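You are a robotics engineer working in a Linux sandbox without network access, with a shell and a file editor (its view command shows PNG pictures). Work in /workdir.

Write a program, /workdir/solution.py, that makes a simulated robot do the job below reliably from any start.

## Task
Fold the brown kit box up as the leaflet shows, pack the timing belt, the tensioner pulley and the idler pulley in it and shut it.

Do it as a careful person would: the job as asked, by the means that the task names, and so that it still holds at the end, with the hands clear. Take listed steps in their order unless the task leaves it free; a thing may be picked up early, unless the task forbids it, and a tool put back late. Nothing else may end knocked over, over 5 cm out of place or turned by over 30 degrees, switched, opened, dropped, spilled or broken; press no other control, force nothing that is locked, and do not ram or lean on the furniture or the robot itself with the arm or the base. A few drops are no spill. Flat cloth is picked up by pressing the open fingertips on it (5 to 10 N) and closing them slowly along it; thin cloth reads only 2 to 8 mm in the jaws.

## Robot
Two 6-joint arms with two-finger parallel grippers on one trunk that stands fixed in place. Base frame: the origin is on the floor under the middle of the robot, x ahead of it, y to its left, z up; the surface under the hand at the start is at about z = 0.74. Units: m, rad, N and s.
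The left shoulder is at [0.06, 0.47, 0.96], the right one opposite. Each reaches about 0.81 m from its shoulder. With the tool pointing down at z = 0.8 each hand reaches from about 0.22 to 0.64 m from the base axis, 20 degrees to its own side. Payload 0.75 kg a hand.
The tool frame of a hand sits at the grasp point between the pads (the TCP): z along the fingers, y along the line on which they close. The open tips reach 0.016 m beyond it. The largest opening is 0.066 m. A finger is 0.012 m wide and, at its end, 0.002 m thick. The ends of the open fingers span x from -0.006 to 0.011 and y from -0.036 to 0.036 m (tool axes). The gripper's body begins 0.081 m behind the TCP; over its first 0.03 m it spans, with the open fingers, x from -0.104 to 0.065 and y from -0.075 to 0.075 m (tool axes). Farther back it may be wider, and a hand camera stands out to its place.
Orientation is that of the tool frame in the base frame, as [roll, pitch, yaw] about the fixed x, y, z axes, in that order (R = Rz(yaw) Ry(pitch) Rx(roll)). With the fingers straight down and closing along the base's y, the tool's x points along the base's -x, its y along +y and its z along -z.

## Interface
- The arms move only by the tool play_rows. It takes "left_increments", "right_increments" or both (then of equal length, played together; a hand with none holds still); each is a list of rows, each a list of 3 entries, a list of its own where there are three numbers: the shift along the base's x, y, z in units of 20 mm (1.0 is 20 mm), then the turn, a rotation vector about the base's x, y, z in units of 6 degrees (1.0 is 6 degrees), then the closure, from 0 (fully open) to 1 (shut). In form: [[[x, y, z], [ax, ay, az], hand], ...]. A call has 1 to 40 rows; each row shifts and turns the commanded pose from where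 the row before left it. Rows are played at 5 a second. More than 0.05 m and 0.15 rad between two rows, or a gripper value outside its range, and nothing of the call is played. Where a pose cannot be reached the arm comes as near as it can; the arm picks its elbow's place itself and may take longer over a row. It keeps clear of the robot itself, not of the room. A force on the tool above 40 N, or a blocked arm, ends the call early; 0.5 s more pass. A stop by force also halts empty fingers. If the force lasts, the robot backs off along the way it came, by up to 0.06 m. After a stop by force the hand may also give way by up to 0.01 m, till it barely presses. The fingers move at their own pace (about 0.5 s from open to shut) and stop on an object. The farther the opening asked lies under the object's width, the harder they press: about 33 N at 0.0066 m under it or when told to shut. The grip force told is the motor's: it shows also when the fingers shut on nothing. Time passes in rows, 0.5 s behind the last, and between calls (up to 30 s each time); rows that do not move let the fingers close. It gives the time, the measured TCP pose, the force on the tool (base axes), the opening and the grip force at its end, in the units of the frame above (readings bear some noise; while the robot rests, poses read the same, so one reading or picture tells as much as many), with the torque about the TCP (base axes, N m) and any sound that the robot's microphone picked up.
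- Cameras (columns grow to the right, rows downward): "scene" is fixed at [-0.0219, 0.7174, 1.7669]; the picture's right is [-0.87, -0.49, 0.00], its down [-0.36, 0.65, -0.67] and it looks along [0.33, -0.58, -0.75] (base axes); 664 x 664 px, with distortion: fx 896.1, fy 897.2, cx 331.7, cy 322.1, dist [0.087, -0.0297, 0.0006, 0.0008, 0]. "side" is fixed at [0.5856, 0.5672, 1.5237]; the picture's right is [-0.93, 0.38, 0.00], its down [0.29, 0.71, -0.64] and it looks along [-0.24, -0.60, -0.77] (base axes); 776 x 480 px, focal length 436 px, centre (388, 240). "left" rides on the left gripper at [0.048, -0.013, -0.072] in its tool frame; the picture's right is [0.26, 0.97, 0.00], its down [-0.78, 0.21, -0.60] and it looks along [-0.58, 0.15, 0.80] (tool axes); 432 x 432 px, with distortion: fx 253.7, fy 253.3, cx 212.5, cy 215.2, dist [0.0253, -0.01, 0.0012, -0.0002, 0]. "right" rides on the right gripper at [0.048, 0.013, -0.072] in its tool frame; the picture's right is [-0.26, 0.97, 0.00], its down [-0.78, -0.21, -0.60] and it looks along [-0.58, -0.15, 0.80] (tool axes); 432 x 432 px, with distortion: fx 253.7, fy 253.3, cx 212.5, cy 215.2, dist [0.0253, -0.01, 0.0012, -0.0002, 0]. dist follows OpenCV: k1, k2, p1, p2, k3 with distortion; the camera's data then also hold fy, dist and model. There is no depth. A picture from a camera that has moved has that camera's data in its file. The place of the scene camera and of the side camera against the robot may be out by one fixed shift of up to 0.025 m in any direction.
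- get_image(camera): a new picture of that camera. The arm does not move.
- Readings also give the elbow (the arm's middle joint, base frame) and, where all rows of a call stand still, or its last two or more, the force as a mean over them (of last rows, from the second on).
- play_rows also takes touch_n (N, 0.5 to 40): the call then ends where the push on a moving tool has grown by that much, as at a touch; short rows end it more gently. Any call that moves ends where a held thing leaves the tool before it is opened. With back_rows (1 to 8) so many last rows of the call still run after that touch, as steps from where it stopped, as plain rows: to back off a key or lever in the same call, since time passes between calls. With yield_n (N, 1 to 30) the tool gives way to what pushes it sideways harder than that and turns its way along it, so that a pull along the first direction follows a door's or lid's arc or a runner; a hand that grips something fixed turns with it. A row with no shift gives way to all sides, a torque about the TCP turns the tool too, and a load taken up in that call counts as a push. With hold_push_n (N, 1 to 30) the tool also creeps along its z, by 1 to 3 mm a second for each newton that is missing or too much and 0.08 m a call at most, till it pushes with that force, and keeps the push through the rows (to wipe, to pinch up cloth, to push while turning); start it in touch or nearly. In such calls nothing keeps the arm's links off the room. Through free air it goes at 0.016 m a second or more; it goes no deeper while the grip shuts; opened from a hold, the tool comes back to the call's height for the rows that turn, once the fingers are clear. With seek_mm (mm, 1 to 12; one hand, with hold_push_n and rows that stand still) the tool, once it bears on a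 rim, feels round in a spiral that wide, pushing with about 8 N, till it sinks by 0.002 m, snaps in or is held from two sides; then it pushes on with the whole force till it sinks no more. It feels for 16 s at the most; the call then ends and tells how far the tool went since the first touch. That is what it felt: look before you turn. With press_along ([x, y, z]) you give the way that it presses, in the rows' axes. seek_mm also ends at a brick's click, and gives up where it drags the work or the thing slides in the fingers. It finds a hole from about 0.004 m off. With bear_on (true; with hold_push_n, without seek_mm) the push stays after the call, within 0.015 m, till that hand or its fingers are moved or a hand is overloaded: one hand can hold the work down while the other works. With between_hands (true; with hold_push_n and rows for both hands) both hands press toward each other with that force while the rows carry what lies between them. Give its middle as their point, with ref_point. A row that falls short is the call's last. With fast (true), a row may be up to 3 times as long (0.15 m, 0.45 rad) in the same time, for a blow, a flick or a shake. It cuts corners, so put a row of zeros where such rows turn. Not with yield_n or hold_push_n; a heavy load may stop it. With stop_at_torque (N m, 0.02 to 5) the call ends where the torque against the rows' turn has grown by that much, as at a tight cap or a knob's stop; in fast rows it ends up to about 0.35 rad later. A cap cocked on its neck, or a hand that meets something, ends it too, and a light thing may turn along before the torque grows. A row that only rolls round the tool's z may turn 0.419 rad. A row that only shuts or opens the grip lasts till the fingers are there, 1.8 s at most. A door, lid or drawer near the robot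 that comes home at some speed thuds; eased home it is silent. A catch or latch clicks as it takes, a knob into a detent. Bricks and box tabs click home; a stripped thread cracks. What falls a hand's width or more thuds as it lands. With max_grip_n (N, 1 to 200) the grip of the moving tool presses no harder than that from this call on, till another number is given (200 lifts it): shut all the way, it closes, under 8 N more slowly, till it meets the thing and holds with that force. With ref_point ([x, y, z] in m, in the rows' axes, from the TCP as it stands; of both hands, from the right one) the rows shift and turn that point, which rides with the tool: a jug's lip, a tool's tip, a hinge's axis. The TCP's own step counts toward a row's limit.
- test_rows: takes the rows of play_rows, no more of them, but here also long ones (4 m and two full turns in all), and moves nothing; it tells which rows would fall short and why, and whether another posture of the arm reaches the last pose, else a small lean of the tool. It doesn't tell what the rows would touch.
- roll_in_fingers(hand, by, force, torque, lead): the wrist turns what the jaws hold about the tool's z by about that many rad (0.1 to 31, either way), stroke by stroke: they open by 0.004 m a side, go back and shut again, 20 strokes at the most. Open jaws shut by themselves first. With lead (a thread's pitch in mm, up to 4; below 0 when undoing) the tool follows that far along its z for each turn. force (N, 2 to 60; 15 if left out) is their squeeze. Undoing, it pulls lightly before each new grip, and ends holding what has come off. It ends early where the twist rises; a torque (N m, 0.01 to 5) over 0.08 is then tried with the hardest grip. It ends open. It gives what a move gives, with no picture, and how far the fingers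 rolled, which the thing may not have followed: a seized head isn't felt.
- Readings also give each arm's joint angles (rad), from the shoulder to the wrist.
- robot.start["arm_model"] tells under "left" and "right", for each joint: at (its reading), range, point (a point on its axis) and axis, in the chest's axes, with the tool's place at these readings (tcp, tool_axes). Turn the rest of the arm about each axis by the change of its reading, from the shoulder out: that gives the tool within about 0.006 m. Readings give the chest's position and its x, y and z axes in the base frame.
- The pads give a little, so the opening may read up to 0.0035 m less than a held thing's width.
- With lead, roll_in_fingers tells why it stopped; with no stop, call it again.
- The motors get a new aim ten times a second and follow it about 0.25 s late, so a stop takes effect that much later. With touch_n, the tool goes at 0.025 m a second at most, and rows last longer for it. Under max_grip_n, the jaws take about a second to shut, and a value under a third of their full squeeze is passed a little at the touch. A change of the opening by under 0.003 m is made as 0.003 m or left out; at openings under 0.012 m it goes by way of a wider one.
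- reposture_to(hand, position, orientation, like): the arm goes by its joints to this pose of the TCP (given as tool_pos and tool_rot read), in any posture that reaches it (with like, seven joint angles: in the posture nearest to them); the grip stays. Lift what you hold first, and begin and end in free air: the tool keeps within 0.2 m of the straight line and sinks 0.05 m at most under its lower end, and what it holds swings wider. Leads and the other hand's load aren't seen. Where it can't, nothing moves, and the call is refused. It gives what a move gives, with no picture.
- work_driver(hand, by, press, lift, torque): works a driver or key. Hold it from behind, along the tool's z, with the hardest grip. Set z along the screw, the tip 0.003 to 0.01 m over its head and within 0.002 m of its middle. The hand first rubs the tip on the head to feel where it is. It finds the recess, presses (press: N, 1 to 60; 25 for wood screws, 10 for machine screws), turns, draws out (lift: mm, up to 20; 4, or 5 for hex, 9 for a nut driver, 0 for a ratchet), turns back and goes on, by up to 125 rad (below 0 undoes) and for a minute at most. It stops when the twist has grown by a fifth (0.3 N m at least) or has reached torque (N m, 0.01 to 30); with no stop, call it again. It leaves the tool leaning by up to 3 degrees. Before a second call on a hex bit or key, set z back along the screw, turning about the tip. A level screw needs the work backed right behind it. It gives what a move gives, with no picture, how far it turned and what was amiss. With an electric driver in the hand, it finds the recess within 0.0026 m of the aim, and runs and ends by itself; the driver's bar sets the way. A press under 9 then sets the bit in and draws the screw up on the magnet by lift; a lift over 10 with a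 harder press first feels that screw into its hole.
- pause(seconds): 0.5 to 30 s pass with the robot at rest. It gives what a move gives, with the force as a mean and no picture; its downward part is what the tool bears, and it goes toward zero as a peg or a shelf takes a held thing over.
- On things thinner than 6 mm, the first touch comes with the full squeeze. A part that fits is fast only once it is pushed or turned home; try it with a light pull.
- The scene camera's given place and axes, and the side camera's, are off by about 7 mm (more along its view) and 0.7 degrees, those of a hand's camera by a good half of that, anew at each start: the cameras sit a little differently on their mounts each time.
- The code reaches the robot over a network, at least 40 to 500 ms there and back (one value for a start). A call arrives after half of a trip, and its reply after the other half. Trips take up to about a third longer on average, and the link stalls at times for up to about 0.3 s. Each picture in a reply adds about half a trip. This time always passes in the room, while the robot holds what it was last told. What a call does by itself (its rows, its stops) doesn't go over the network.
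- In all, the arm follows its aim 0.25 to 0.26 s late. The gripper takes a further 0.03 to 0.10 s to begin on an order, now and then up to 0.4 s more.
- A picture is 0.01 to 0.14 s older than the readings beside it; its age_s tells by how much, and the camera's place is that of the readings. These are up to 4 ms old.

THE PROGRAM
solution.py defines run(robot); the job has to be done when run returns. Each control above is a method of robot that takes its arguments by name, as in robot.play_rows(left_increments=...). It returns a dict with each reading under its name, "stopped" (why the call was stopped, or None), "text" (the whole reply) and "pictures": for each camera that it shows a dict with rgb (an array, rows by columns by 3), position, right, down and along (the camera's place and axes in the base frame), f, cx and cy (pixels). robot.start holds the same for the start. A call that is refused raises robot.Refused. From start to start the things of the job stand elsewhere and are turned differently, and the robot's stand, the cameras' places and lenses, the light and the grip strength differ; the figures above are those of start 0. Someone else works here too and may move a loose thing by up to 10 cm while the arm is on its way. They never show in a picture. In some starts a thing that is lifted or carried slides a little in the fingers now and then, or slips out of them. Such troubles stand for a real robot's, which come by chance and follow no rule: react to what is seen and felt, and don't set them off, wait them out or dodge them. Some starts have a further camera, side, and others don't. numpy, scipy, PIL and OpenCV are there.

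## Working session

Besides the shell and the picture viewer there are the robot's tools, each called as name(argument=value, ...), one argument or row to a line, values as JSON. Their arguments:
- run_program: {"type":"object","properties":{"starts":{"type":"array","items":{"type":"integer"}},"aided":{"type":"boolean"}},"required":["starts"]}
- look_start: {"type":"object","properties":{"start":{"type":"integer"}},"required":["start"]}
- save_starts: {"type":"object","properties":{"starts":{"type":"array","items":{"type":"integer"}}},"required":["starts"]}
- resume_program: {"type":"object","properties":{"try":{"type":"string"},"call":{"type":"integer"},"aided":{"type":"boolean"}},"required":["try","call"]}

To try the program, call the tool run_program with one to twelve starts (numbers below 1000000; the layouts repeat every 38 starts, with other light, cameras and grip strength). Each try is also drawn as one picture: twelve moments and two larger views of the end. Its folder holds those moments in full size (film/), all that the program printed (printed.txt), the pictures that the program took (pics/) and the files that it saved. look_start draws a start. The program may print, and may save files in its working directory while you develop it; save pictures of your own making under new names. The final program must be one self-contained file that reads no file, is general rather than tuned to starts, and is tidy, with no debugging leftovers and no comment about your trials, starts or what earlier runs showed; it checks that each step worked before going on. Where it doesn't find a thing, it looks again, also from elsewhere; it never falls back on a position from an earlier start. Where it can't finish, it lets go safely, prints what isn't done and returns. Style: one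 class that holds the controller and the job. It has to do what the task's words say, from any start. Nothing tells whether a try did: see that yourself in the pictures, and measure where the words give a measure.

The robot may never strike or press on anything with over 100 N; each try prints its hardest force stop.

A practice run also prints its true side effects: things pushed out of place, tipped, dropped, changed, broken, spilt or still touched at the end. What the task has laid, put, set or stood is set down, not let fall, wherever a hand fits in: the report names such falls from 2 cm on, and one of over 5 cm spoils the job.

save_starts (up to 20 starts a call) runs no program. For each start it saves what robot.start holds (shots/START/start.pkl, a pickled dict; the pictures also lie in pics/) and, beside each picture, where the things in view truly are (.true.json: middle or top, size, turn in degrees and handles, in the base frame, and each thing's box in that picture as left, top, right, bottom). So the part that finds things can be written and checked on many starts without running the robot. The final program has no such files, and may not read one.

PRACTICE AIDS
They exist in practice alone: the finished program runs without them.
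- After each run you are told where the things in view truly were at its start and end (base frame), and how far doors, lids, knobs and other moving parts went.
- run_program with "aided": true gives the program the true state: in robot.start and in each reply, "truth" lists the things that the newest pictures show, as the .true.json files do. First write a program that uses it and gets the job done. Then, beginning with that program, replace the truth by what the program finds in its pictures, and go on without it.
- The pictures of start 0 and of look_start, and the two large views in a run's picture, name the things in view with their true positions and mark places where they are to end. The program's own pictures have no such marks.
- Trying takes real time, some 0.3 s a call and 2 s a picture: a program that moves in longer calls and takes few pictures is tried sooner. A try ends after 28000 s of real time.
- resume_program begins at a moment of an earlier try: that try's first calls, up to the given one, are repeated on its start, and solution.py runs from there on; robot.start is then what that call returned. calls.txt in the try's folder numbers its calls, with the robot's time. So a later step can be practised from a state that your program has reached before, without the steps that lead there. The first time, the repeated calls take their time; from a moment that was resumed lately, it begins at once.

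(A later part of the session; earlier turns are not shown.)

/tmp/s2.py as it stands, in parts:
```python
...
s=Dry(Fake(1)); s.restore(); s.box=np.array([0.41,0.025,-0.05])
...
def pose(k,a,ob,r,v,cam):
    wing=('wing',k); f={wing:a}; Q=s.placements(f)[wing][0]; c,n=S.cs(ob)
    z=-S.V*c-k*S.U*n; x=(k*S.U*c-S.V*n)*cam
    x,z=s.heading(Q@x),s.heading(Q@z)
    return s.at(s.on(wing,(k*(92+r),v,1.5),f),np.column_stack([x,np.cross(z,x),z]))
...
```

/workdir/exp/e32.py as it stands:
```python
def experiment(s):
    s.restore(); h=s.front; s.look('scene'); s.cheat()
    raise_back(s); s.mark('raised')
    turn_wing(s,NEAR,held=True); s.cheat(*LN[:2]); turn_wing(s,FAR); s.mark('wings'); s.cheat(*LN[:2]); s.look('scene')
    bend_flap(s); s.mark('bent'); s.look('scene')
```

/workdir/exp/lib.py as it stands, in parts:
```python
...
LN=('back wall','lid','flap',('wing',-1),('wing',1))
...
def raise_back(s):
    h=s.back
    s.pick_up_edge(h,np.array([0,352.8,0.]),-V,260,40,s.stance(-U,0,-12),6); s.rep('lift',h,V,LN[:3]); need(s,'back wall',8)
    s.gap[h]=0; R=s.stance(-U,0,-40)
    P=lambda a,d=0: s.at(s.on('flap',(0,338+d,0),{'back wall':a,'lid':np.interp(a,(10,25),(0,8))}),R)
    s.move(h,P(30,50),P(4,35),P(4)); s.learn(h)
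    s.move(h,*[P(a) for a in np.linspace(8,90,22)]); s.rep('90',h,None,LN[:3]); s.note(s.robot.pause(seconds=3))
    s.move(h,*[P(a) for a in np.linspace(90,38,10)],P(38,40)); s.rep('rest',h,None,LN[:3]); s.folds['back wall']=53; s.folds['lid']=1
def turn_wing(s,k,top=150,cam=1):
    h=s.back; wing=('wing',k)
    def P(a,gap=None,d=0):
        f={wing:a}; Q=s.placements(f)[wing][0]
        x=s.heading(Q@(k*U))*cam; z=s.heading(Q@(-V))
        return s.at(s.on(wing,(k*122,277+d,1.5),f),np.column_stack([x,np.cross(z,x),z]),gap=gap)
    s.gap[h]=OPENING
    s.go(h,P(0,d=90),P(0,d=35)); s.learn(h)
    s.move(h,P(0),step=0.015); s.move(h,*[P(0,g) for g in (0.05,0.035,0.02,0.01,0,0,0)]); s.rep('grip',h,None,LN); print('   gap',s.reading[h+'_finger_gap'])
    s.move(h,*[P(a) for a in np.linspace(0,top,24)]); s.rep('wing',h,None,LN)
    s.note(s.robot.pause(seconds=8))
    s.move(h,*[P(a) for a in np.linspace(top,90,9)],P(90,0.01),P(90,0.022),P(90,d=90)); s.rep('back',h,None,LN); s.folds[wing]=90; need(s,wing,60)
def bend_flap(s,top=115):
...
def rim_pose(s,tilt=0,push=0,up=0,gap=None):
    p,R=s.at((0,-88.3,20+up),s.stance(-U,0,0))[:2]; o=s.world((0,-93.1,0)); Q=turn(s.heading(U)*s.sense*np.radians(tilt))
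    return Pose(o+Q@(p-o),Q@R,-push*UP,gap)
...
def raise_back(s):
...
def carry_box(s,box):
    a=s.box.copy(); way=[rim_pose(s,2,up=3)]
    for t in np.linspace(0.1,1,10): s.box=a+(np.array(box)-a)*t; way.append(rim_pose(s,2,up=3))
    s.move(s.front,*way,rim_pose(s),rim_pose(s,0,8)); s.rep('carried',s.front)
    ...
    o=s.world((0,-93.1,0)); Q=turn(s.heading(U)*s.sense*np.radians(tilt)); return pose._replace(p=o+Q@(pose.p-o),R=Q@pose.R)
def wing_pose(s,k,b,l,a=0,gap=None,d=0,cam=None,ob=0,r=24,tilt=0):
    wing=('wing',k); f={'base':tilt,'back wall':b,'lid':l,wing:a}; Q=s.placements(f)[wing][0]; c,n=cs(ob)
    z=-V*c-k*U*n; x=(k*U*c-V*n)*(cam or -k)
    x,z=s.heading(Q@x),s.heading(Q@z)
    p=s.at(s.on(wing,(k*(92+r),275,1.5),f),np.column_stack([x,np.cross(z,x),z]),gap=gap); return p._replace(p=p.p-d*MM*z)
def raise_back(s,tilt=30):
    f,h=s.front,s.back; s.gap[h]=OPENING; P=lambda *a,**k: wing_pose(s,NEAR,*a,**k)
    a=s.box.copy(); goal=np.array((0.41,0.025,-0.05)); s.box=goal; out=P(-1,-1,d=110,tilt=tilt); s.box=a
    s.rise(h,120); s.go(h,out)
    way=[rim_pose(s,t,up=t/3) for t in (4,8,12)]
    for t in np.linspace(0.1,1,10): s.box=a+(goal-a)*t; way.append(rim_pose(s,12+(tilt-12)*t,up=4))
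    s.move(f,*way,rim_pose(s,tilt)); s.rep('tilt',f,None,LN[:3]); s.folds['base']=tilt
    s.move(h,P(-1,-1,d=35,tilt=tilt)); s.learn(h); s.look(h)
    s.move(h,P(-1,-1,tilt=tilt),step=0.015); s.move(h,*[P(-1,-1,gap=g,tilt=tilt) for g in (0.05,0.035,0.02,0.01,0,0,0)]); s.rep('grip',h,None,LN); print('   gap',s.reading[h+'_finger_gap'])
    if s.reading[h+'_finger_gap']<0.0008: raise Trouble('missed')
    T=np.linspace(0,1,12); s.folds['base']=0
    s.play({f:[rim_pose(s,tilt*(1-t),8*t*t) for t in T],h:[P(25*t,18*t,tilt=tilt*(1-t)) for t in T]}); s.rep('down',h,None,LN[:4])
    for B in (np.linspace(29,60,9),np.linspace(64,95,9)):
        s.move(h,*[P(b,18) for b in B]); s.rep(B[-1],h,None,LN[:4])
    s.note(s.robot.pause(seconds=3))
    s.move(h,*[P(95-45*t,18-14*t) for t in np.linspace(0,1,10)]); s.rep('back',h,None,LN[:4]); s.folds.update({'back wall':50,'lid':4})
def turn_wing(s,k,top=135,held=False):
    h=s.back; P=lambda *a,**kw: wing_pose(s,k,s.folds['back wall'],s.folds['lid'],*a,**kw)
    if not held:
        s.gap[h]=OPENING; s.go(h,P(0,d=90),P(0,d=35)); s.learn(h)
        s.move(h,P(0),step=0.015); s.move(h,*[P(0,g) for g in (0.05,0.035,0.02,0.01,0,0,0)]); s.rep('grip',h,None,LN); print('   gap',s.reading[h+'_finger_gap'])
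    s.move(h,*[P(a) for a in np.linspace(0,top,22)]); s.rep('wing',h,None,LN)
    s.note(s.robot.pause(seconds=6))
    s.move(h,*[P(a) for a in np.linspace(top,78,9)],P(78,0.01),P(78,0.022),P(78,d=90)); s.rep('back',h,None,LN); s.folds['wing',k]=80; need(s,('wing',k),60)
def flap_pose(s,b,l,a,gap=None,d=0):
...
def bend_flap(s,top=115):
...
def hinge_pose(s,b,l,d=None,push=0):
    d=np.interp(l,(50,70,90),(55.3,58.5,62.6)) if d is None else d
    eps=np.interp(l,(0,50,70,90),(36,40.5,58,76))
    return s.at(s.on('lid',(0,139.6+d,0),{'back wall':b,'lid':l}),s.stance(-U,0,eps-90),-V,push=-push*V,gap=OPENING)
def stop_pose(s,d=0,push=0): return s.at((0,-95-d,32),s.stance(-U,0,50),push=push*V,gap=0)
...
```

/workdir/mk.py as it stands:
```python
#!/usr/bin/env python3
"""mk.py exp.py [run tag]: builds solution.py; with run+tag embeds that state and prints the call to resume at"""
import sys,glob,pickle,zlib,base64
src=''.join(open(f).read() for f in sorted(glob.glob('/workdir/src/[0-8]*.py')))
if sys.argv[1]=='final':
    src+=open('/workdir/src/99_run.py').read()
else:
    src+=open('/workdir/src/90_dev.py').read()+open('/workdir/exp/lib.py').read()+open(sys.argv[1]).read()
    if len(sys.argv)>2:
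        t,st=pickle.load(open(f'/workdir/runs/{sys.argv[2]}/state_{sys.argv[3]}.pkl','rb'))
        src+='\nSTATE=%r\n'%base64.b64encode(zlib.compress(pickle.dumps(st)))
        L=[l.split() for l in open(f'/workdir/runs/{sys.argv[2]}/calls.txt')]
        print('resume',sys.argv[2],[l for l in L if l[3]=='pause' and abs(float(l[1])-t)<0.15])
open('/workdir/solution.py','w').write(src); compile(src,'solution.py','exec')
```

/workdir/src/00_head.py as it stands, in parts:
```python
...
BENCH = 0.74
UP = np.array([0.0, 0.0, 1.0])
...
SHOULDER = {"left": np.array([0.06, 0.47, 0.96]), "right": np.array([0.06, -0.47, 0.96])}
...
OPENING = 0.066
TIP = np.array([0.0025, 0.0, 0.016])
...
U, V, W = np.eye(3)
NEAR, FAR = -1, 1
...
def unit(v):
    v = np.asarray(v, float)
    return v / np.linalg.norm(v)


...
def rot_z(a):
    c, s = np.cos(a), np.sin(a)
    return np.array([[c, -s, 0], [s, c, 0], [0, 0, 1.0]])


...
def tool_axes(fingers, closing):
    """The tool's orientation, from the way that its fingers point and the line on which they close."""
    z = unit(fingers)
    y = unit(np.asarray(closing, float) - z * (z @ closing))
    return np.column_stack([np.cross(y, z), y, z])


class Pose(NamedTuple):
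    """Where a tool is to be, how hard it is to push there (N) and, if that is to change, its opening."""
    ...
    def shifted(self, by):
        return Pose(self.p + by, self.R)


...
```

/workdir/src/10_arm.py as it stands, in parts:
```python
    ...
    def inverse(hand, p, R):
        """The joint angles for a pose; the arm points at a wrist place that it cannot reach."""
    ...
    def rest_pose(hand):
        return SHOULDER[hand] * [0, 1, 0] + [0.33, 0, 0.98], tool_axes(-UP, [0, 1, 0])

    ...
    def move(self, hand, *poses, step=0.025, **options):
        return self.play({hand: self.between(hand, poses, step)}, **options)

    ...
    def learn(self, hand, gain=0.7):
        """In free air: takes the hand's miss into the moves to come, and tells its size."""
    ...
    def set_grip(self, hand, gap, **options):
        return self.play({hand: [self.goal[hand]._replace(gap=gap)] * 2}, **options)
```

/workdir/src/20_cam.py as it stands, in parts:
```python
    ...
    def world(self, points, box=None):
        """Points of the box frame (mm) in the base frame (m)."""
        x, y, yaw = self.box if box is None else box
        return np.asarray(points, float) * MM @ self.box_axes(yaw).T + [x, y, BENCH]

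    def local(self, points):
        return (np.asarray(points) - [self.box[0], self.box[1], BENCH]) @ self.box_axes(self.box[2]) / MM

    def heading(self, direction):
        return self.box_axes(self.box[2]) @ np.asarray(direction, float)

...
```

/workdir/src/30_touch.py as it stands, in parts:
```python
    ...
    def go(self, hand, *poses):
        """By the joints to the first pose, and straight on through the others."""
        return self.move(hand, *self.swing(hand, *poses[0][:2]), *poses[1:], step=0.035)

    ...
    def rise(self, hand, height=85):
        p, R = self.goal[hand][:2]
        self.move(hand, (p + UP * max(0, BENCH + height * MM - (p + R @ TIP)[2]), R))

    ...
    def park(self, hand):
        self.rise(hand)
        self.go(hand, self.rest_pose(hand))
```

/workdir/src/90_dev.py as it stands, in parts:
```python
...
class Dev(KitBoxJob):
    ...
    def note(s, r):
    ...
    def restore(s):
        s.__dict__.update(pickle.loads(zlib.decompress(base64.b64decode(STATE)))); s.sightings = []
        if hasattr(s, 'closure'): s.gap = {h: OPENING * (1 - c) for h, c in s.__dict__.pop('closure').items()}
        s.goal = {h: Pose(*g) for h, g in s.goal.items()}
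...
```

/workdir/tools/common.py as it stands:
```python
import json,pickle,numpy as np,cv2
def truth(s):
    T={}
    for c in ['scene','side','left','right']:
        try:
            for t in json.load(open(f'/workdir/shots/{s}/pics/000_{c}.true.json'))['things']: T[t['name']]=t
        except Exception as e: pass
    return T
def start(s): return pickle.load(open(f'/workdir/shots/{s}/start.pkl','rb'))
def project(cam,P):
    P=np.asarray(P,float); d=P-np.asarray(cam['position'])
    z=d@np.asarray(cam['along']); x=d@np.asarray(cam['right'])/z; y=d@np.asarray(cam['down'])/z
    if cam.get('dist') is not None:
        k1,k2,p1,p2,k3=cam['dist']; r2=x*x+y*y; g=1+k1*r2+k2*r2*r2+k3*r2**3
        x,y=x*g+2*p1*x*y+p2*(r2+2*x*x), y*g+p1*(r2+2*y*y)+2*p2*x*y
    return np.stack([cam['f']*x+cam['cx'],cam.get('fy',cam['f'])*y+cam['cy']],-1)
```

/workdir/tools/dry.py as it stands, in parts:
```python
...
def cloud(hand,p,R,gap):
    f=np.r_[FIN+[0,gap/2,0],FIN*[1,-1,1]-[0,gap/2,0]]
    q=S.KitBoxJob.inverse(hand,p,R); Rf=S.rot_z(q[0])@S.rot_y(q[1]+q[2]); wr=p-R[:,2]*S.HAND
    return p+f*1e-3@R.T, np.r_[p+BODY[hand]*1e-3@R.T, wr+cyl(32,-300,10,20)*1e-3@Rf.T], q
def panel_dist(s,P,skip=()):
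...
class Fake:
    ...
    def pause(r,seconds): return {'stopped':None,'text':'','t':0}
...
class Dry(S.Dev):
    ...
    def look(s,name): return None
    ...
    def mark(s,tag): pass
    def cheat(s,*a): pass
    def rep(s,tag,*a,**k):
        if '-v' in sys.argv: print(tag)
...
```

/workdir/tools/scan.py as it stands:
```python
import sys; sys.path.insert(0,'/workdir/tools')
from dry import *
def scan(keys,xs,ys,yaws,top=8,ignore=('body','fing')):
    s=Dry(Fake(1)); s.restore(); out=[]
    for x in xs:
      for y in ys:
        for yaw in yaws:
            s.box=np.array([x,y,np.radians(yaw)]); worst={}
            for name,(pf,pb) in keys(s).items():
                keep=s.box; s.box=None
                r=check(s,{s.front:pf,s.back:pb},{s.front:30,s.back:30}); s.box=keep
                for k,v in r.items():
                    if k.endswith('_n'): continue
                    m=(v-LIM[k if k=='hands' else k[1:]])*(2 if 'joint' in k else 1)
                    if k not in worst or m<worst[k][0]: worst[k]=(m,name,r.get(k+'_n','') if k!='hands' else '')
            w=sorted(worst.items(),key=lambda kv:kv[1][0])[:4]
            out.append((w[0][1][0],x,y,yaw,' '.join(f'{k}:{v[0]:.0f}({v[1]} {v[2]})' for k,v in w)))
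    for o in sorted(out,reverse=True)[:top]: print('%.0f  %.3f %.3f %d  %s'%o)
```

```bash
cd /workdir && cat > /tmp/s3.py <<'EOF'
exec(open('/tmp/s2.py').read().split('for ob in')[0])
for box in ((0.41,0.025,-3),(0.40,0.04,10),(0.40,0.04,20),(0.41,0.05,30)):
  s.box=np.array([box[0],box[1],np.radians(box[2])])
  for ob in (20,30,40):
   for b in (35,50):
    s.folds['back wall']=b
    o=[]
    for k,cam in ((-1,1),(-1,-1),(1,1),(1,-1)):
        h=s.back; rng=[]; 
        for a in range(0,146,5):
            p=pose(k,a,ob,30,280,cam); q=s.inverse(h,p.p,p.R)
            reach=0.598-np.linalg.norm(p.p-p.R[:,2]*S.HAND-S.SHOULDER[h])
            rng.append([reach*1e3,*np.degrees([3.05-abs(q[3]),3.05-abs(q[5]),q[4]-0.2,2.2-q[4]]),0 if not a else -np.degrees(np.abs(q-q0).max())]); q0=q
        m=np.min(rng,0); o.append('-' if m[5]<-40 else 'r%d q3 %d q5 %d q4 %d %d'%tuple(m[:5]))
    print(box,ob,b,o)
s.folds['back wall']=50
for ob in (20,25,30,40):
  for r,v in ((30,280),(33,275),(26,275)):
    for a in range(100,170,2):
        p=pose(1,a,ob,r,v,-1); F,B,q=cloud(s.back,p.p,p.R,2)
        if panel_dist(s,F,skip)[0]<0.5 or panel_dist(s,B,skip)[0]<2: print(ob,r,v,a,end=' | '); break
EOF
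python3 /tmp/s3.py
```

```text
(0.41, 0.025, -3) 20 35 ['r221 q3 70 q5 51 q4 18 57', '-', 'r30 q3 115 q5 7 q4 28 29', 'r25 q3 115 q5 3 q4 28 29']
(0.41, 0.025, -3) 20 50 ['r183 q3 110 q5 25 q4 7 55', '-', '-', 'r6 q3 136 q5 41 q4 28 24']
(0.41, 0.025, -3) 30 35 ['r188 q3 43 q5 44 q4 2 49', '-', 'r-4 q3 117 q5 -3 q4 15 12', 'r-8 q3 117 q5 7 q4 14 8']
(0.41, 0.025, -3) 30 50 ['-', '-', '-', 'r-27 q3 132 q5 59 q4 19 6']
(0.41, 0.025, -3) 40 35 ['-', '-', '-', 'r-40 q3 121 q5 21 q4 1 0']
(0.41, 0.025, -3) 40 50 ['-', 'r114 q3 31 q5 123 q4 4 33', '-', 'r-57 q3 129 q5 86 q4 16 -2']
(0.4, 0.04, 10) 20 35 ['r310 q3 13 q5 49 q4 -4 70', '-', 'r134 q3 101 q5 17 q4 15 47', 'r129 q3 101 q5 -1 q4 15 47']
(0.4, 0.04, 10) 20 50 ['r246 q3 133 q5 14 q4 -2 66', 'r241 q3 127 q5 111 q4 -2 66', 'r98 q3 134 q5 -4 q4 18 46', 'r94 q3 134 q5 61 q4 18 46']
(0.4, 0.04, 10) 30 35 ['-', 'r269 q3 20 q5 114 q4 1 62', 'r98 q3 105 q5 13 q4 1 36', 'r93 q3 105 q5 8 q4 0 35']
(0.4, 0.04, 10) 30 50 ['r211 q3 90 q5 10 q4 11 55', 'r207 q3 89 q5 137 q4 12 55', '-', 'r59 q3 134 q5 90 q4 16 32']
(0.4, 0.04, 10) 40 35 ['-', 'r234 q3 47 q5 119 q4 16 53', 'r64 q3 127 q5 10 q4 -7 24', 'r60 q3 126 q5 100 q4 -6 23']
(0.4, 0.04, 10) 40 50 ['r178 q3 85 q5 -3 q4 28 44', 'r174 q3 85 q5 146 q4 28 44', '-', 'r27 q3 133 q5 116 q4 20 18']
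(0.4, 0.04, 20) 20 35 ['-', 'r352 q3 45 q5 119 q4 0 81', 'r206 q3 85 q5 22 q4 4 57', 'r202 q3 85 q5 -4 q4 3 57']
(0.4, 0.04, 20) 20 50 ['r264 q3 110 q5 1 q4 14 75', 'r260 q3 109 q5 149 q4 15 75', '-', 'r149 q3 130 q5 88 q4 15 57']
(0.4, 0.04, 20) 30 35 ['-', 'r315 q3 67 q5 126 q4 15 72', 'r170 q3 120 q5 18 q4 -10 47', 'r165 q3 120 q5 94 q4 -10 47']
(0.4, 0.04, 20) 30 50 ['r228 q3 103 q5 0 q4 28 64', 'r224 q3 103 q5 157 q4 29 63', '-', 'r114 q3 131 q5 117 q4 19 44']
(0.4, 0.04, 20) 40 35 ['-', 'r278 q3 81 q5 129 q4 28 63', 'r135 q3 99 q5 -3 q4 4 36', 'r130 q3 99 q5 122 q4 4 36']
(0.4, 0.04, 20) 40 50 ['r194 q3 102 q5 -4 q4 41 52', 'r190 q3 102 q5 161 q4 42 52', '-', 'r80 q3 130 q5 132 q4 28 32']
(0.41, 0.05, 30) 20 35 ['-', 'r363 q3 75 q5 128 q4 6 80', '-', '-']
(0.41, 0.05, 30) 20 50 ['-', 'r258 q3 113 q5 164 q4 27 81', '-', 'r193 q3 126 q5 116 q4 16 65']
(0.41, 0.05, 30) 30 35 ['-', 'r325 q3 88 q5 133 q4 19 70', '-', 'r226 q3 95 q5 122 q4 1 55']
(0.41, 0.05, 30) 30 50 ['-', 'r222 q3 111 q5 170 q4 39 68', '-', 'r157 q3 126 q5 136 q4 25 53']
(0.41, 0.05, 30) 40 35 ['-', 'r289 q3 98 q5 137 q4 32 61', '-', 'r190 q3 104 q5 135 q4 16 45']
(0.41, 0.05, 30) 40 50 ['-', 'r187 q3 112 q5 171 q4 50 56', '-', 'r124 q3 127 q5 145 q4 36 41']
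20 30 280 132 | 20 33 275 136 | 20 26 275 128 | 25 30 280 138 | 25 33 275 138 | 25 26 275 134 | 30 30 280 140 | 30 33 275 138 | 30 26 275 136 | 40 30 280 140 | 40 33 275 138 | 40 26 275 136 | 
```

```bash
cd /workdir && python3 - <<'EOF'
p='exp/lib.py'; t=open(p).read()
t=t.replace("d=0,cam=None,ob=0,r=24,tilt=0)","d=0,cam=-1,ob=30,r=29,tilt=0)").replace("(k*(92+r),275,1.5)","(k*(92+r),276,1.5)")
open(p,'w').write(t)
EOF
./mk.py exp/e32.py 046_start1 held >/dev/null; cat > /tmp/s1.py <<'EOF'
import sys; sys.path.insert(0,'/workdir/tools')
from scan import *
def keys(s):
    rim=S.rim_pose(s); W=lambda *a,**k: S.wing_pose(s,*a,**k); K={}
    K['tilt']=S.rim_pose(s,30),W(-1,0,0,d=60,tilt=30)
    K['grip']=S.rim_pose(s,30),W(-1,0,0,tilt=30)
    K['down']=rim,W(-1,25,18)
    K['raise']=rim,W(-1,92,18)
    for k in (-1,1):
        K['w%d in'%k]=rim,W(k,48,6,d=70); K['w%d mid'%k]=rim,W(k,48,6,50); K['w%d top'%k]=rim,W(k,48,6,140); K['w%d out'%k]=rim,W(k,48,6,84,d=70)
    return K
scan(keys,(0.40,0.42,0.44,0.46),(-0.04,0,0.04,0.08),(0,8,16,24))
EOF
python3 /tmp/s1.py
```

```text
-3  0.420 0.000 8  lplat:-3(down ) lreach:-0(w1 in ) ljoint:0(tilt q4) lleaf:31(w1 in )
-3  0.460 0.000 16  lplat:-3(down ) lreach:-2(raise ) rjoint:12(down q1) ljoint:17(raise q1)
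-4  0.420 0.080 8  rjoint:-4(down q1) lplat:-3(down ) ljoint:-2(tilt q2) rreach:-1(down )
-5  0.440 0.040 16  lplat:-5(down ) rjoint:2(down q1) rreach:6(down ) ljoint:9(tilt q2)
-5  0.440 0.000 16  lplat:-5(down ) lreach:3(raise ) rjoint:20(down q1) ljoint:21(tilt q2)
-5  0.420 0.040 16  lplat:-5(down ) ljoint:9(tilt q2) rjoint:12(down q1) rreach:20(down )
-5  0.420 0.000 16  lplat:-5(down ) lreach:9(raise ) ljoint:21(tilt q2) rjoint:26(down q1)
-5  0.400 0.080 16  lplat:-5(down ) rjoint:-1(down q1) ljoint:1(down q2) rreach:2(down )
```

```bash
cd /workdir && cat > /tmp/s1.py <<'EOF'
import sys; sys.path.insert(0,'/workdir/tools')
from scan import *
for ob,cam in ((20,1),(25,1),(25,-1),(30,-1)):
  def keys(s):
    rim=S.rim_pose(s); W=lambda *a,**k: S.wing_pose(s,*a,ob=ob,cam=cam,**k); K={}
    K['tilt']=S.rim_pose(s,35),W(-1,0,0,d=60,tilt=35)
    K['grip']=S.rim_pose(s,35),W(-1,0,0,tilt=35)
    K['down']=rim,W(-1,40,18); K['mid']=rim,W(-1,65,18)
    K['raise']=rim,W(-1,92,16)
    for a in (0,30,60,90,140): K['w%d'%a]=rim,W(-1,48,6,a)
    K['out']=rim,W(-1,48,6,84,d=70)
    return K
  print(ob,cam); scan(keys,(0.40,0.42,0.44),(-0.04,0,0.04),(-8,0,8,16,24),3)
def keys(s):
    rim=S.rim_pose(s); W=lambda *a,**k: S.wing_pose(s,*a,**k); K={}
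    K['in']=rim,W(1,44,4,d=70)
    for a in (0,30,60,90,140): K['w%d'%a]=rim,W(1,46,6,a)
    K['out']=rim,W(1,48,6,84,d=70)
    return K
scan(keys,(0.40,0.42,0.44),(-0.04,0,0.04),(-8,0,8,16,24),6)
EOF
python3 /tmp/s1.py
```

```text
20 1
20  0.420 0.040 -8  rjoint:20(tilt q4) ljoint:22(down q4) rbench:38(tilt ) rreach:46(down )
19  0.440 0.040 -8  rjoint:19(down q1) ljoint:24(down q4) rreach:33(down ) rbench:38(tilt )
16  0.400 0.040 -8  rjoint:16(tilt q4) ljoint:19(down q4) rbench:38(tilt ) hands:58(raise )
25 1
11  0.440 0.040 -8  ljoint:11(down q4) rjoint:19(down q1) rreach:33(down ) rbench:38(tilt )
8  0.420 0.040 -8  ljoint:8(down q4) rjoint:20(tilt q4) rbench:38(tilt ) rreach:46(down )
5  0.400 0.040 -8  ljoint:5(down q4) rjoint:16(tilt q4) rbench:38(tilt ) rreach:59(down )
25 -1
19  0.400 0.040 16  rjoint:19(down q1) ljoint:21(w0 q4) lplat:28(w0 ) rreach:33(down )
19  0.400 0.000 16  lreach:19(raise ) ljoint:24(w0 q4) lplat:28(w0 ) rjoint:32(down q1)
14  0.420 0.000 16  lreach:14(raise ) ljoint:18(grip q4) rjoint:26(down q1) lplat:35(w0 )
30 -1
23  0.400 0.000 16  lreach:23(raise ) lplat:28(w0 ) rjoint:32(down q1) ljoint:37(raise q4+)
19  0.400 0.040 16  rjoint:19(down q1) lplat:28(w0 ) ljoint:29(tilt q2) rreach:33(down )
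18  0.420 0.000 16  lreach:18(raise ) rjoint:26(down q1) ljoint:32(w0 q4) lplat:33(w0 )
39  0.400 -0.040 24  rjoint:39(in q1) ljoint:44(w140 q4) rreach:79(in ) lreach:91(out )
37  0.420 -0.040 16  ljoint:37(w140 q4) rjoint:37(in q1) lreach:50(out ) lleaf:75(in )
36  0.400 -0.040 16  ljoint:36(w140 q4) rjoint:43(in q1) lreach:65(out ) rreach:91(in )
33  0.420 -0.040 24  rjoint:33(in q1) ljoint:44(w140 q4) rreach:64(in ) lreach:77(out )
32  0.440 -0.040 16  rjoint:32(in q1) lreach:35(out ) ljoint:38(w140 q4) lleaf:55(in )
30  0.400 0.000 16  ljoint:30(w140 q4) rjoint:32(in q1) rreach:62(in ) lreach:85(out )
```

```bash
cd /workdir && python3 - <<'EOF'
p='exp/lib.py'; t=open(p).read()
t=t.replace("goal=np.array((0.41,0.025,-0.05))","goal=np.array((0.41,0.0,0.28))").replace("def raise_back(s,tilt=30)","def raise_back(s,tilt=35)").replace("h:[P(25*t,18*t,","h:[P(40*t,18*t,")
t=t.replace("for B in (np.linspace(29,60,9),np.linspace(64,95,9)):","for B in (np.linspace(44,93,13),):").replace("P(95-45*t,18-14*t)","P(93-45*t,18-12*t)").replace("{'back wall':50,'lid':4}","{'back wall':48,'lid':6}")
t=t.replace("def turn_wing(s,k,top=135,held=False)","def turn_wing(s,k,top=140,held=False)").replace("s.go(h,P(0,d=90),P(0,d=35))","s.go(h,P(0,d=75),P(0,d=35))").replace("P(78,d=90)","P(78,d=70)").replace("top,78,9)],P(78,0.01),P(78,0.022),P(78,d=70)","top,83,9)],P(83,0.01),P(83,0.018),P(83,d=70)")
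t+='''
def transfer(s,h,name,width,spot,closing,grip):
    t=s.truth.get(name,{'centre':{'timing belt':(0.381,0.353),'tensioner pulley':(0.606,-0.284),'idler pulley':(0.423,-0.333)}[name],'yaw':0}); c=np.array([*(np.array(t['centre'][:2])+s.off[:2]),BENCH+0.005])
    if width<0.045: R=tool_axes(-UP,rot_z(np.radians(t['yaw']))@V); lean=0
    else:
        way=unit((c-SHOULDER[h])*[1,1,0]); lean=np.arcsin(np.clip((np.linalg.norm((c-SHOULDER[h])[:2])-0.545)/0.216,0,0.75)); R=tool_axes(way*np.sin(lean)-UP*np.cos(lean),np.cross(UP,way))
    P=lambda p,R,up=0: Pose(p+up*UP-R@TIP,R)
    s.gap[h]=OPENING; s.go(h,P(c,R,0.1),P(c,R,0.035)); s.learn(h); s.look(h); s.move(h,P(c,R),step=0.012); s.set_grip(h,0,max_grip_n=grip); s.note(s.robot.pause(seconds=1)); print(name,s.reading[h+'_finger_gap'],s.reading[h+'_grip_force'],s.reading[h+'_contact_force'])
    y=s.heading(closing); R2=min((rot_z(np.arctan2(k*y[1],k*y[0])-np.arctan2(R[1,1],R[0,1]))@R for k in (1,-1)),key=lambda Q:abs(s.inverse(h,s.world((*spot,60)),Q)[5]))
    d=s.world((*spot,8))
    s.move(h,P(c,R,0.1)); s.go(h,P(d,R2,0.095),P(d,R2,0.05)); print('  F',s.reading[h+'_contact_force'],s.goal[h].p-s.pose(h)[0],s.reading[h+'_finger_gap']); s.move(h,P(d,R2,0.001),step=0.012)
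    s.set_grip(h,width+0.01,max_grip_n=200); s.move(h,P(d,R2,0.12)); s.look(h); s.go(h,s.rest_pose(h))
def pack(s):
    transfer(s,'left','timing belt',0.043,(0,-32),V,14); transfer(s,'right','tensioner pulley',0.054,(-38,38),U,25); transfer(s,'right','idler pulley',0.048,(40,40),U,25)
'''
open(p,'w').write(t)
EOF
cat > exp/e32.py <<'EOF'
def experiment(s):
    s.restore(); h=s.front; s.look('scene'); s.cheat()
    raise_back(s); s.mark('raised')
    turn_wing(s,NEAR,held=True); s.cheat(); s.folds['back wall']=43; turn_wing(s,FAR); s.go(s.back,s.rest_pose(s.back)); s.mark('wings'); s.look('scene'); s.cheat(*LN[:2]); 
    carry_box(s,(0.41,0.025,-0.05)); s.cheat(*LN[:2]); bend_flap(s); s.rise(s.back,260); s.go(s.back,s.rest_pose(s.back)); carry_box(s,(0.41,-0.06,0)); s.set_grip(h,0.025); s.park(h); s.mark('bent'); s.look('scene'); s.cheat(*LN)
    pack(s); s.look('scene'); s.mark('packed')
EOF
./mk.py exp/e32.py 046_start1 held && python3 tools/dry.py
```

```text
resume 046_start1 [['200', '492.0', 's', 'pause']]
   gap 0.002
  ! turn_wing:845 lbody -1@21/22 flap
  ! turn_wing:847 lbody -1@0/22 flap
   gap 0.002
  ! turn_wing:845 lbody -1@21/22 flap
  ! turn_wing:847 lbody -1@0/22 flap
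   gap 0.002
timing belt 0.002 0.1 [-0.1, -0.5, 0.1]
  ! transfer:879 lreach -68@35/36 , ljoint -4@35/36 q1, lfing -1@14/36 lid
  F [-0.1, -0.5, 0.1] [ 0.  -0.1  0. ] 0.002
  ! transfer:879 lreach -67@0/5 , ljoint -8@4/5 q1
  ! transfer:880 lreach -65@0/2 , ljoint -8@0/2 q1
  ! transfer:880 lreach -77@4/5 , ljoint -6@0/5 q1
  ! transfer:880 lreach -52@0/35 , ljoint 2@0/35 q1
  ! transfer:876 rleaf -2@2/3 
  ! transfer:876 rleaf -2@0/2 
tensioner pulley 0.002 0.0 [-0.2, 0.5, 0.2]
  F [-0.2, 0.5, 0.2] [-0.  0. -0.] 0.002
idler pulley 0.002 0.0 [-0.2, 0.5, 0.2]
  ! transfer:879 rreach -6@29/32 , rjoint 4@31/32 q1
  F [-0.2, 0.5, 0.2] [ 0.  0. -0.] 0.002
  ! transfer:879 rreach -1@0/5 , rjoint 1@4/5 q1
  ! transfer:880 rreach 1@0/2 , rjoint 1@0/2 q1
  ! transfer:880 rreach -12@4/5 , rjoint 2@3/5 q1
  ! transfer:880 rreach -6@0/34 
calls 56 rows 638
```

```bash
cd /workdir && python3 - <<'EOF'
p='exp/lib.py'; t=open(p).read()
t=t.replace("def turn_wing(s,k,top=140","def turn_wing(s,k,top=138")
t=t.replace("(0,-32),V,14)","(0,38),V,14)").replace("(-38,38),U,25)","(-38,-32),U,25)").replace("(40,40),U,25)","(40,-32),U,25)")
t=t.replace("d=s.world((*spot,8))","d=s.world((*spot,8 if spot[1]<200 else 5))").replace("s.look(h); s.go(h,s.rest_pose(h))","s.go(h,s.rest_pose(h)); s.look(h)")
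open(p,'w').write(t)
EOF
cat > exp/e32.py <<'EOF'
def experiment(s):
    s.restore(); h=s.front; s.look('scene'); s.cheat()
    s.rise(s.back,130); transfer(s,'left','timing belt',0.043,s.local((0.42,0.47,0))[:2],np.array([0.1,1,0]),14)
    raise_back(s); s.mark('raised')
    turn_wing(s,NEAR,held=True); s.cheat(); s.folds['back wall']=43; turn_wing(s,FAR); s.rise(s.back,270); s.go(s.back,s.rest_pose(s.back)); s.mark('wings'); s.look('scene'); s.cheat(*LN[:2]); 
    carry_box(s,(0.40,0.01,-0.03)); s.cheat(*LN[:2]); bend_flap(s); s.rise(s.back,260); s.go(s.back,s.rest_pose(s.back)); s.set_grip(h,0.025); s.park(h); s.mark('bent'); s.look('scene'); s.look('left'); s.cheat(*LN)
    pack(s); s.look('scene'); s.mark('packed')
EOF
./mk.py exp/e32.py 046_start1 held && python3 tools/dry.py
```

```text
resume 046_start1 [['200', '492.0', 's', 'pause']]
timing belt 0.002 0.1 [-0.1, -0.5, 0.1]
  F [-0.1, -0.5, 0.1] [0. 0. 0.] 0.002
   gap 0.002
  ! turn_wing:845 lbody 1@21/22 flap
  ! turn_wing:847 lbody 1@0/14 flap
   gap 0.002
  ! turn_wing:845 lbody 1@21/22 flap
  ! turn_wing:847 lbody 1@0/14 flap
   gap 0.002
timing belt 0.002 0.1 [-0.1, -0.5, 0.1]
  ! transfer:879 lbody 5@4/21 flap, lfing -1@5/21 flap
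  F [-0.1, -0.5, 0.1] [-0.  0. -0.] 0.002
  ! transfer:876 rleaf -2@2/3 
  ! transfer:876 rleaf -2@0/2 
tensioner pulley 0.002 0.0 [-0.2, 0.5, 0.2]
  F [-0.2, 0.5, 0.2] [ 0.  0. -0.] 0.002
idler pulley 0.002 0.0 [-0.2, 0.5, 0.2]
  ! transfer:879 rreach 2@23/26 
  F [-0.2, 0.5, 0.2] [0. 0. 0.] 0.002
  ! transfer:880 rreach -3@4/5 
  ! transfer:880 rreach -1@0/30 
calls 66 rows 653
```

```bash
cd /workdir && python3 - <<'EOF'
p='exp/lib.py'; t=open(p).read()
t=t.replace("s.move(h,P(c,R,0.1)); s.go(h,P(d,R2,0.095),P(d,R2,0.05));","H=0.19 if h==s.back else 0.09; s.move(h,P(c,R,H)); s.go(h,P(d,R2,H),P(d,R2,0.05));").replace("s.move(h,P(d,R2,0.12));","s.move(h,P(d,R2,H));")
open(p,'w').write(t)
EOF
./mk.py exp/e32.py 046_start1 held && python3 tools/dry.py | grep '!'
```

```text
resume 046_start1 [['200', '492.0', 's', 'pause']]
  ! turn_wing:845 lbody 1@21/22 flap
  ! turn_wing:847 lbody 1@0/14 flap
  ! turn_wing:845 lbody 1@21/22 flap
  ! turn_wing:847 lbody 1@0/14 flap
  ! transfer:876 rleaf -2@2/3 
  ! transfer:876 rleaf -2@0/2 
  ! transfer:879 rreach 3@23/26 
  ! transfer:880 rreach 3@3/4 
```

resume_program(
  try="046_start1",
  call=200,
  aided=true,
)

```text
start 1: the program ran to its end; ended at 716 s after 92 calls; force stops 0; side effects: none; picture: runs/049_start1/film.png
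truly, at the start (base frame, m): brown kit box middle [0.435, -0.091, 0.741], turned -3.0 degrees; timing belt middle [0.381, 0.353, 0.751], turned -1.0 degrees; brown kit box inside top [0.435, -0.089, 0.743], turned -3.0 degrees; tensioner pulley middle [0.606, -0.284, 0.751], turned -124.0 degrees; idler pulley middle [0.423, -0.333, 0.751], turned -152.0 degrees; brown kit box left front ear middle [0.308, -0.201, 0.741], turned to -0.0 degrees (shut 90.0, open 0.0); brown kit box wall top middle [0.427, -0.234, 0.741], turned to -0.0 degrees (shut 90.0, open 0.0); brown kit box front wall middle [0.428, -0.207, 0.741], turned to -0.0 degrees (shut 90.0, open 0.0); brown kit box inner wall middle [0.425, -0.261, 0.741], turned to 0.0 degrees (shut 90.0, open 0.0); brown kit box left side middle [0.315, -0.084, 0.741], turned to 0.0 degrees (shut 90.0, open 0.0); brown kit box left back ear middle [0.322, 0.031, 0.741], turned to 0.0 degrees (shut 90.0, open 0.0); brown kit box right front ear middle [0.549, -0.216, 0.741], turned to -0.0 degrees (shut 90.0, open 0.0); brown kit box left lid wing middle [0.339, 0.145, 0.741], turned to 0.0 degrees (shut 90.0, open 0.0); brown kit box right side middle [0.556, -0.098, 0.741], turned to 0.0 degrees (shut 90.0, open 0.0); brown kit box back wall middle [0.442, 0.024, 0.741], turned to -0.0 degrees (shut 90.0, open 0.0); brown kit box lid middle [0.449, 0.135, 0.741], turned to 0.0 degrees (shut 90.0, open 0.0)
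truly, at the end (base frame, m): brown kit box middle [0.404, 0.009, 0.741], turned -2.0 degrees; timing belt middle [0.409, 0.043, 0.754], turned -2.0 degrees; brown kit box inside top [0.404, 0.01, 0.743], turned -2.0 degrees; tensioner pulley middle [0.362, -0.02, 0.754], turned -56.0 degrees; idler pulley middle [0.441, -0.022, 0.754], turned -85.0 degrees; brown kit box lid flap middle [0.412, 0.256, 0.91], turned to 64.4 degrees (shut 90.0, open 0.0); brown kit box left lid wing middle [0.315, 0.193, 0.847], turned to 80.3 degrees (shut 90.0, open 0.0); brown kit box lid middle [0.41, 0.2, 0.831], turned to 6.8 degrees (shut 90.0, open 0.0); brown kit box right lid wing middle [0.505, 0.187, 0.847], turned to 80.3 degrees (shut 90.0, open 0.0); compound bottle middle [0.375, 0.805, 0.79], turned -90.0 degrees; glaze bottle middle [0.305, 0.81, 0.795], turned -90.0 degrees; polish bottle middle [0.445, 0.815, 0.795], turned -90.0 degrees; brown kit box back wall middle [0.408, 0.119, 0.756], turned to 37.4 degrees (shut 90.0, open 0.0); brown kit box left back ear middle [0.338, 0.099, 0.765], turned to 89.3 degrees (shut 90.0, open 0.0); brown kit box wall top middle [0.402, -0.08, 0.79], turned to 81.3 degrees (shut 90.0, open 0.0); sealant bottle middle [0.515, 0.815, 0.79], turned -90.0 degrees
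truly, parts that move: brown kit box left front ear turns from 90 (shut) to 0 (open) degrees: -0 at the start, -0 to 89.6 on the way, 89.6 at the end; brown kit box wall top turns from 90 (shut) to 0 (open) degrees: -0 at the start, -0 to 81.8 on the way, 81.3 at the end; brown kit box front wall turns from 90 (shut) to 0 (open) degrees: -0 at the start, -0 to 90.5 on the way, 89.5 at the end; brown kit box inner wall turns from 90 (shut) to 0 (open) degrees: 0 at the start, 0 to 99.2 on the way, 97.8 at the end; brown kit box left side turns from 90 (shut) to 0 (open) degrees: 0 at the start, 0 to 90.4 on the way, 90.4 at the end; brown kit box left back ear turns from 90 (shut) to 0 (open) degrees: 0 at the start, 0 to 90.1 on the way, 89.3 at the end; brown kit box right front ear turns from 90 (shut) to 0 (open) degrees: -0 at the start, -0 to 89.9 on the way, 89.6 at the end; brown kit box left lid wing turns from 90 (shut) to 0 (open) degrees: 0 at the start, -0.2 to 137 on the way, 80.3 at the end
timing belt 0.0406 12.8 [1.0, 0.4, 4.0]
  F [1.8, 0.2, 0.9] [-0. -0.  0.] 0.0406
tilt: tip [  -1.9 -100.9   18.2] e[-1.9 -0.3 -1. ] F [-4.7 -2.5  3.6] box [ -3. -16.  53.] -0 t35 | -2.2 0.0~ 0.0
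grip: tip [-119.1  211.1  206.9] e[ 1.9 -1.3 -1.6] F [-0.2  2.   0.6] box [ -2. -16.  54.] -0 t35 | 53.8 -0.7 0.0 0.1 nan
   gap 0.0017
down: tip [-120.2  201.4  147.8] e[ 0.8  0.7 -0.3] F [-0.5  6.4  1.4] box [-2.  0.  3.] 1 t1 | 42.2 15.6 0.0 -0.2
93.0: tip [-120.9   39.2  176.2] e[ 0.1 -1.1 -0.6] F [-0.7 14.5  0. ] box [-2. -1.  4.] 1 t1 | 90.5 20.6 0.0 0.5
back: tip [-119.8  201.6  148.6] e[ 1.1 -2.4  1.1] F [ 0.6 -4.8 -2.3] box [-1. -1.  3.] -0 t1 | 49.3 5.6 0.0 0.7
wing: tip [-72.7 186.  158.5] e[-2.3 -2.3 -0.3] F [ 0.7 -1.3  1.4] box [-1.  0.  2.] -0 t1 | 48.7 5.7 -3.1 136.5 nan
back: tip [-99.5 186.9 233. ] e[ 0.2 -1.3 -0.9] F [ 0.3  0.3 -2.8] box [-1.  0.  1.] -0 t0 | 38.5 5.5 -1.4 80.4 nan
grip: tip [121.4 215.1 134.7] e[ 0.4 -1.1 -2.5] F [1.4 1.1 2.2] box [0. 0. 1.] 1 t0 | 42.6 6.9 -1.4 80.4~ 0.1
   gap 0.0017
wing: tip [ 70.  201.1 146.6] e[-0.4 -0.5 -3.3] F [ 3.4 -5.2 -1.5] box [1. 1. 2.] 1 t0 | 42.5 6.0 -1.4 80.3 136.1
back: tip [ 99.5 207.2 221.8] e[-0.3 -0.9 -2.8] F [-1.1  0.2 -2.6] box [0. 1. 1.] 1 t0 | 39.7 7.0 -1.4 80.3~ 80.3
carried: tip [ -0.4 -90.6  19.1] e[-0.3 -2.3 -0.9] F [-3.2 -4.9  8.3] box [-0. -1.  1.] 1 t0 | 
grip: tip [  0.5 261.7 165. ] e[ 0.5 -0.9 -2.2] F [-0.4  1.1  2.7] box [0. 0. 1.] 1 t0 | 38.8 7.0 -0.3 80.3 80.3
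   gap 0.0017
flap: tip [  1.  250.6 146.2] e[1.1 0.3 0.6] F [-7.8  9.3  2.9] box [0. 0. 1.] -0 t0 | 32.3 8.8 112.3 80.3 80.3
back: tip [ -0.3 224.2 213. ] e[-0.4 -1.1 -4.5] F [-4.7  3.5 -1.5] box [0. 0. 1.] -0 t0 | 37.3 7.1 64.4 80.3 80.3
timing belt 0.0406 12.0 [-0.8, -1.0, 2.7]
  F [-1.2, 0.3, 0.4] [ 0.  0. -0.] 0.0406
tensioner pulley 0.0528 21.9 [-4.5, -2.2, 2.7]
  F [0.0, -0.4, -1.2] [0. 0. 0.] 0.0528
idler pulley 0.047 22.8 [-2.4, -1.5, 1.7]
  F [-7.0, -8.0, -1.0] [0. 0. 0.] 0.0467
```

```bash
cd /workdir && cat > exp/e33.py <<'EOF'
def experiment(s):
    s.restore(); f,h=s.front,s.back; s.look('scene'); s.cheat(*LN); s.folds.update({'back wall':37,'lid':7})
    s.gap[f]=0; s.gap[h]=OPENING
    s.go(f,stop_pose(s,25).shifted(0.07*UP),stop_pose(s,10)); s.learn(f); s.move(f,stop_pose(s,0)); s.look(f)
    out=hinge_pose(s,22,0,160)
    s.go(h,out.shifted(s.heading((0,0.09,0.1))),out.shifted(s.heading((0,0.09,0.0))),out); s.learn(h)
    K=np.array([(22,0,160),(40,5,155),(55,15,140),(68,22,110),(78,30,70),(88,45,55),(90,52,55.5),(90,60,57)])
    for a,b in zip(K,K[1:]):
        s.move(h,*[hinge_pose(s,*(a+(b-a)*t),push=3*(b[0]>75)) for t in np.linspace(0.2,1,5)]); s.rep(b,h,-V,LN)
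    s.mark('l60'); s.look('scene'); s.look(f)
EOF
./mk.py exp/e33.py 049_start1 packed && python3 tools/dry.py | grep '!'
```

```text
resume 049_start1 [['292', '715.8', 's', 'pause']]
  ! experiment:891 lbody -1@4/5 flap
  ! experiment:891 lbody -1@4/5 lid
  ! experiment:891 lbody -1@0/5 lid
  ! experiment:891 lbody -1@0/5 lid
  ! experiment:891 lbody -1@2/5 lid
```

resume_program(
  try="049_start1",
  call=292,
  aided=true,
)

```text
start 1: the program ran to its end; ended at 741 s after 15 calls; force stops 0; side effects: kit box front is still touched; kit box lid is still touched; picture: runs/050_start1/film.png
truly, at the start (base frame, m): brown kit box middle [0.435, -0.091, 0.741], turned -3.0 degrees; timing belt middle [0.381, 0.353, 0.751], turned -1.0 degrees; brown kit box inside top [0.435, -0.089, 0.743], turned -3.0 degrees; tensioner pulley middle [0.606, -0.284, 0.751], turned -124.0 degrees; idler pulley middle [0.423, -0.333, 0.751], turned -152.0 degrees; brown kit box left front ear middle [0.308, -0.201, 0.741], turned to -0.0 degrees (shut 90.0, open 0.0); brown kit box wall top middle [0.427, -0.234, 0.741], turned to -0.0 degrees (shut 90.0, open 0.0); brown kit box front wall middle [0.428, -0.207, 0.741], turned to -0.0 degrees (shut 90.0, open 0.0); brown kit box inner wall middle [0.425, -0.261, 0.741], turned to 0.0 degrees (shut 90.0, open 0.0); brown kit box left side middle [0.315, -0.084, 0.741], turned to 0.0 degrees (shut 90.0, open 0.0); brown kit box left back ear middle [0.322, 0.031, 0.741], turned to 0.0 degrees (shut 90.0, open 0.0); brown kit box right front ear middle [0.549, -0.216, 0.741], turned to -0.0 degrees (shut 90.0, open 0.0); brown kit box left lid wing middle [0.339, 0.145, 0.741], turned to 0.0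 degrees (shut 90.0, open 0.0); brown kit box right side middle [0.556, -0.098, 0.741], turned to 0.0 degrees (shut 90.0, open 0.0); brown kit box back wall middle [0.442, 0.024, 0.741], turned to -0.0 degrees (shut 90.0, open 0.0); brown kit box lid middle [0.449, 0.135, 0.741], turned to 0.0 degrees (shut 90.0, open 0.0)
truly, at the end (base frame, m): brown kit box middle [0.411, 0.004, 0.741], turned -4.0 degrees; timing belt middle [0.415, 0.04, 0.754], turned -5.0 degrees; brown kit box inside top [0.411, 0.006, 0.743], turned -4.0 degrees; tensioner pulley middle [0.368, -0.023, 0.754], turned -58.0 degrees; idler pulley middle [0.446, -0.028, 0.754], turned -87.0 degrees; brown kit box wall top middle [0.405, -0.083, 0.79], turned to 81.3 degrees (shut 90.0, open 0.0); brown kit box front wall middle [0.405, -0.087, 0.766], turned to 90.5 degrees (shut 90.0, open 0.0); brown kit box inner wall middle [0.405, -0.08, 0.767], turned to 97.8 degrees (shut 90.0, open 0.0); brown kit box back wall middle [0.416, 0.095, 0.766], turned to 90.7 degrees (shut 90.0, open 0.0); brown kit box lid middle [0.413, 0.037, 0.854], turned to 41.2 degrees (shut 90.0, open 0.0); brown kit box right back ear middle [0.485, 0.086, 0.765], turned to 93.1 degrees (shut 90.0, open 0.0); brown kit box left back ear middle [0.347, 0.095, 0.765], turned to 93.5 degrees (shut 90.0, open 0.0); brown kit box right lid wing middle [0.507, 0.016, 0.844], turned to 79.7 degrees (shut 90.0, open 0.0); brown kit box left lid wing middle [0.317, 0.027, 0.844], turned to 79.9 degrees (shut 90.0, open 0.0); brown kit box right side middle [0.507, -0.002, 0.766], turned to 90.2 degrees (shut 90.0, open 0.0); brown kit box left side middle [0.314, 0.01, 0.766], turned to 90.4 degrees (shut 90.0, open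 0.0)
truly, parts that move: brown kit box left front ear turns from 90 (shut) to 0 (open) degrees: -0 at the start, -0 to -0 on the way, -0 at the end; brown kit box wall top turns from 90 (shut) to 0 (open) degrees: -0 at the start, -0 to 81.8 on the way, 81.3 at the end; brown kit box front wall turns from 90 (shut) to 0 (open) degrees: -0 at the start, -0 to 90.5 on the way, 90.5 at the end; brown kit box inner wall turns from 90 (shut) to 0 (open) degrees: 0 at the start, 0 to 99.2 on the way, 97.8 at the end; brown kit box left side turns from 90 (shut) to 0 (open) degrees: 0 at the start, 0 to 90.4 on the way, 90.4 at the end; brown kit box left back ear turns from 90 (shut) to 0 (open) degrees: 0 at the start, 0 to 93.5 on the way, 93.5 at the end; brown kit box right front ear turns from 90 (shut) to 0 (open) degrees: -0 at the start, -0 to 89.9 on the way, 89.6 at the end; brown kit box left lid wing turns from 90 (shut) to 0 (open) degrees: 0 at the start, -0.2 to 137 on the way, 79.9 at the end
[ 40.   5. 155.]: tip [  0.2 240.4 137.9] e[ 0.1  1.2 -2.7] F [-0.9  0.9 -3.7] box [0. 0. 1.] 1 t0 | 40.1 6.9 64.4 80.3 80.3
[ 55.  15. 140.]: tip [ -0.2 170.7 169.3] e[-0.3  2.1 -2.5] F [-1.7  1.2 -3.3] box [0. 0. 1.] 1 t0 | 59.6 9.2 64.4 80.3 80.3
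[ 68.  22. 110.]: tip [  0.  115.2 154.4] e[ 0.1  3.9 -1.5] F [-4.   2.7  0.6] box [0. 0. 1.] 1 t0 | 75.1 11.6 64.4 80.3 80.3
[78. 30. 70.]: tip [ -0.2  82.  116.2] e[-0.3  0.3  0.5] F [-3.8  2.7  2.5] box [0. 0. 1.] 1 t0 | 89.5 12.5 64.4 80.3 80.3
[88. 45. 55.]: tip [ 3.8 56.5 97.8] e[ 3.6 -0.7  6.6] F [-3.1  3.7  4.7] box [0. 0. 1.] 1 t0 | 90.5 38.1 64.4~ 80.3 80.3
[90.  52.  55.5]: tip [ 5.8 52.5 94.6] e[5.7 3.4 9.2] F [-4.9  7.6  5.1] box [ 2. -2.  1.] 1 t0 | 90.6 41.3 64.4~ 80.1 80.1
[90. 60. 57.]: tip [11.6 49.7 94.4] e[11.3  6.3 14.5] F [-5.3 11.5  8. ] box [ 6. -5.  1.] -1 t0 | 90.7 41.3 64.4~ 79.9 79.7
```

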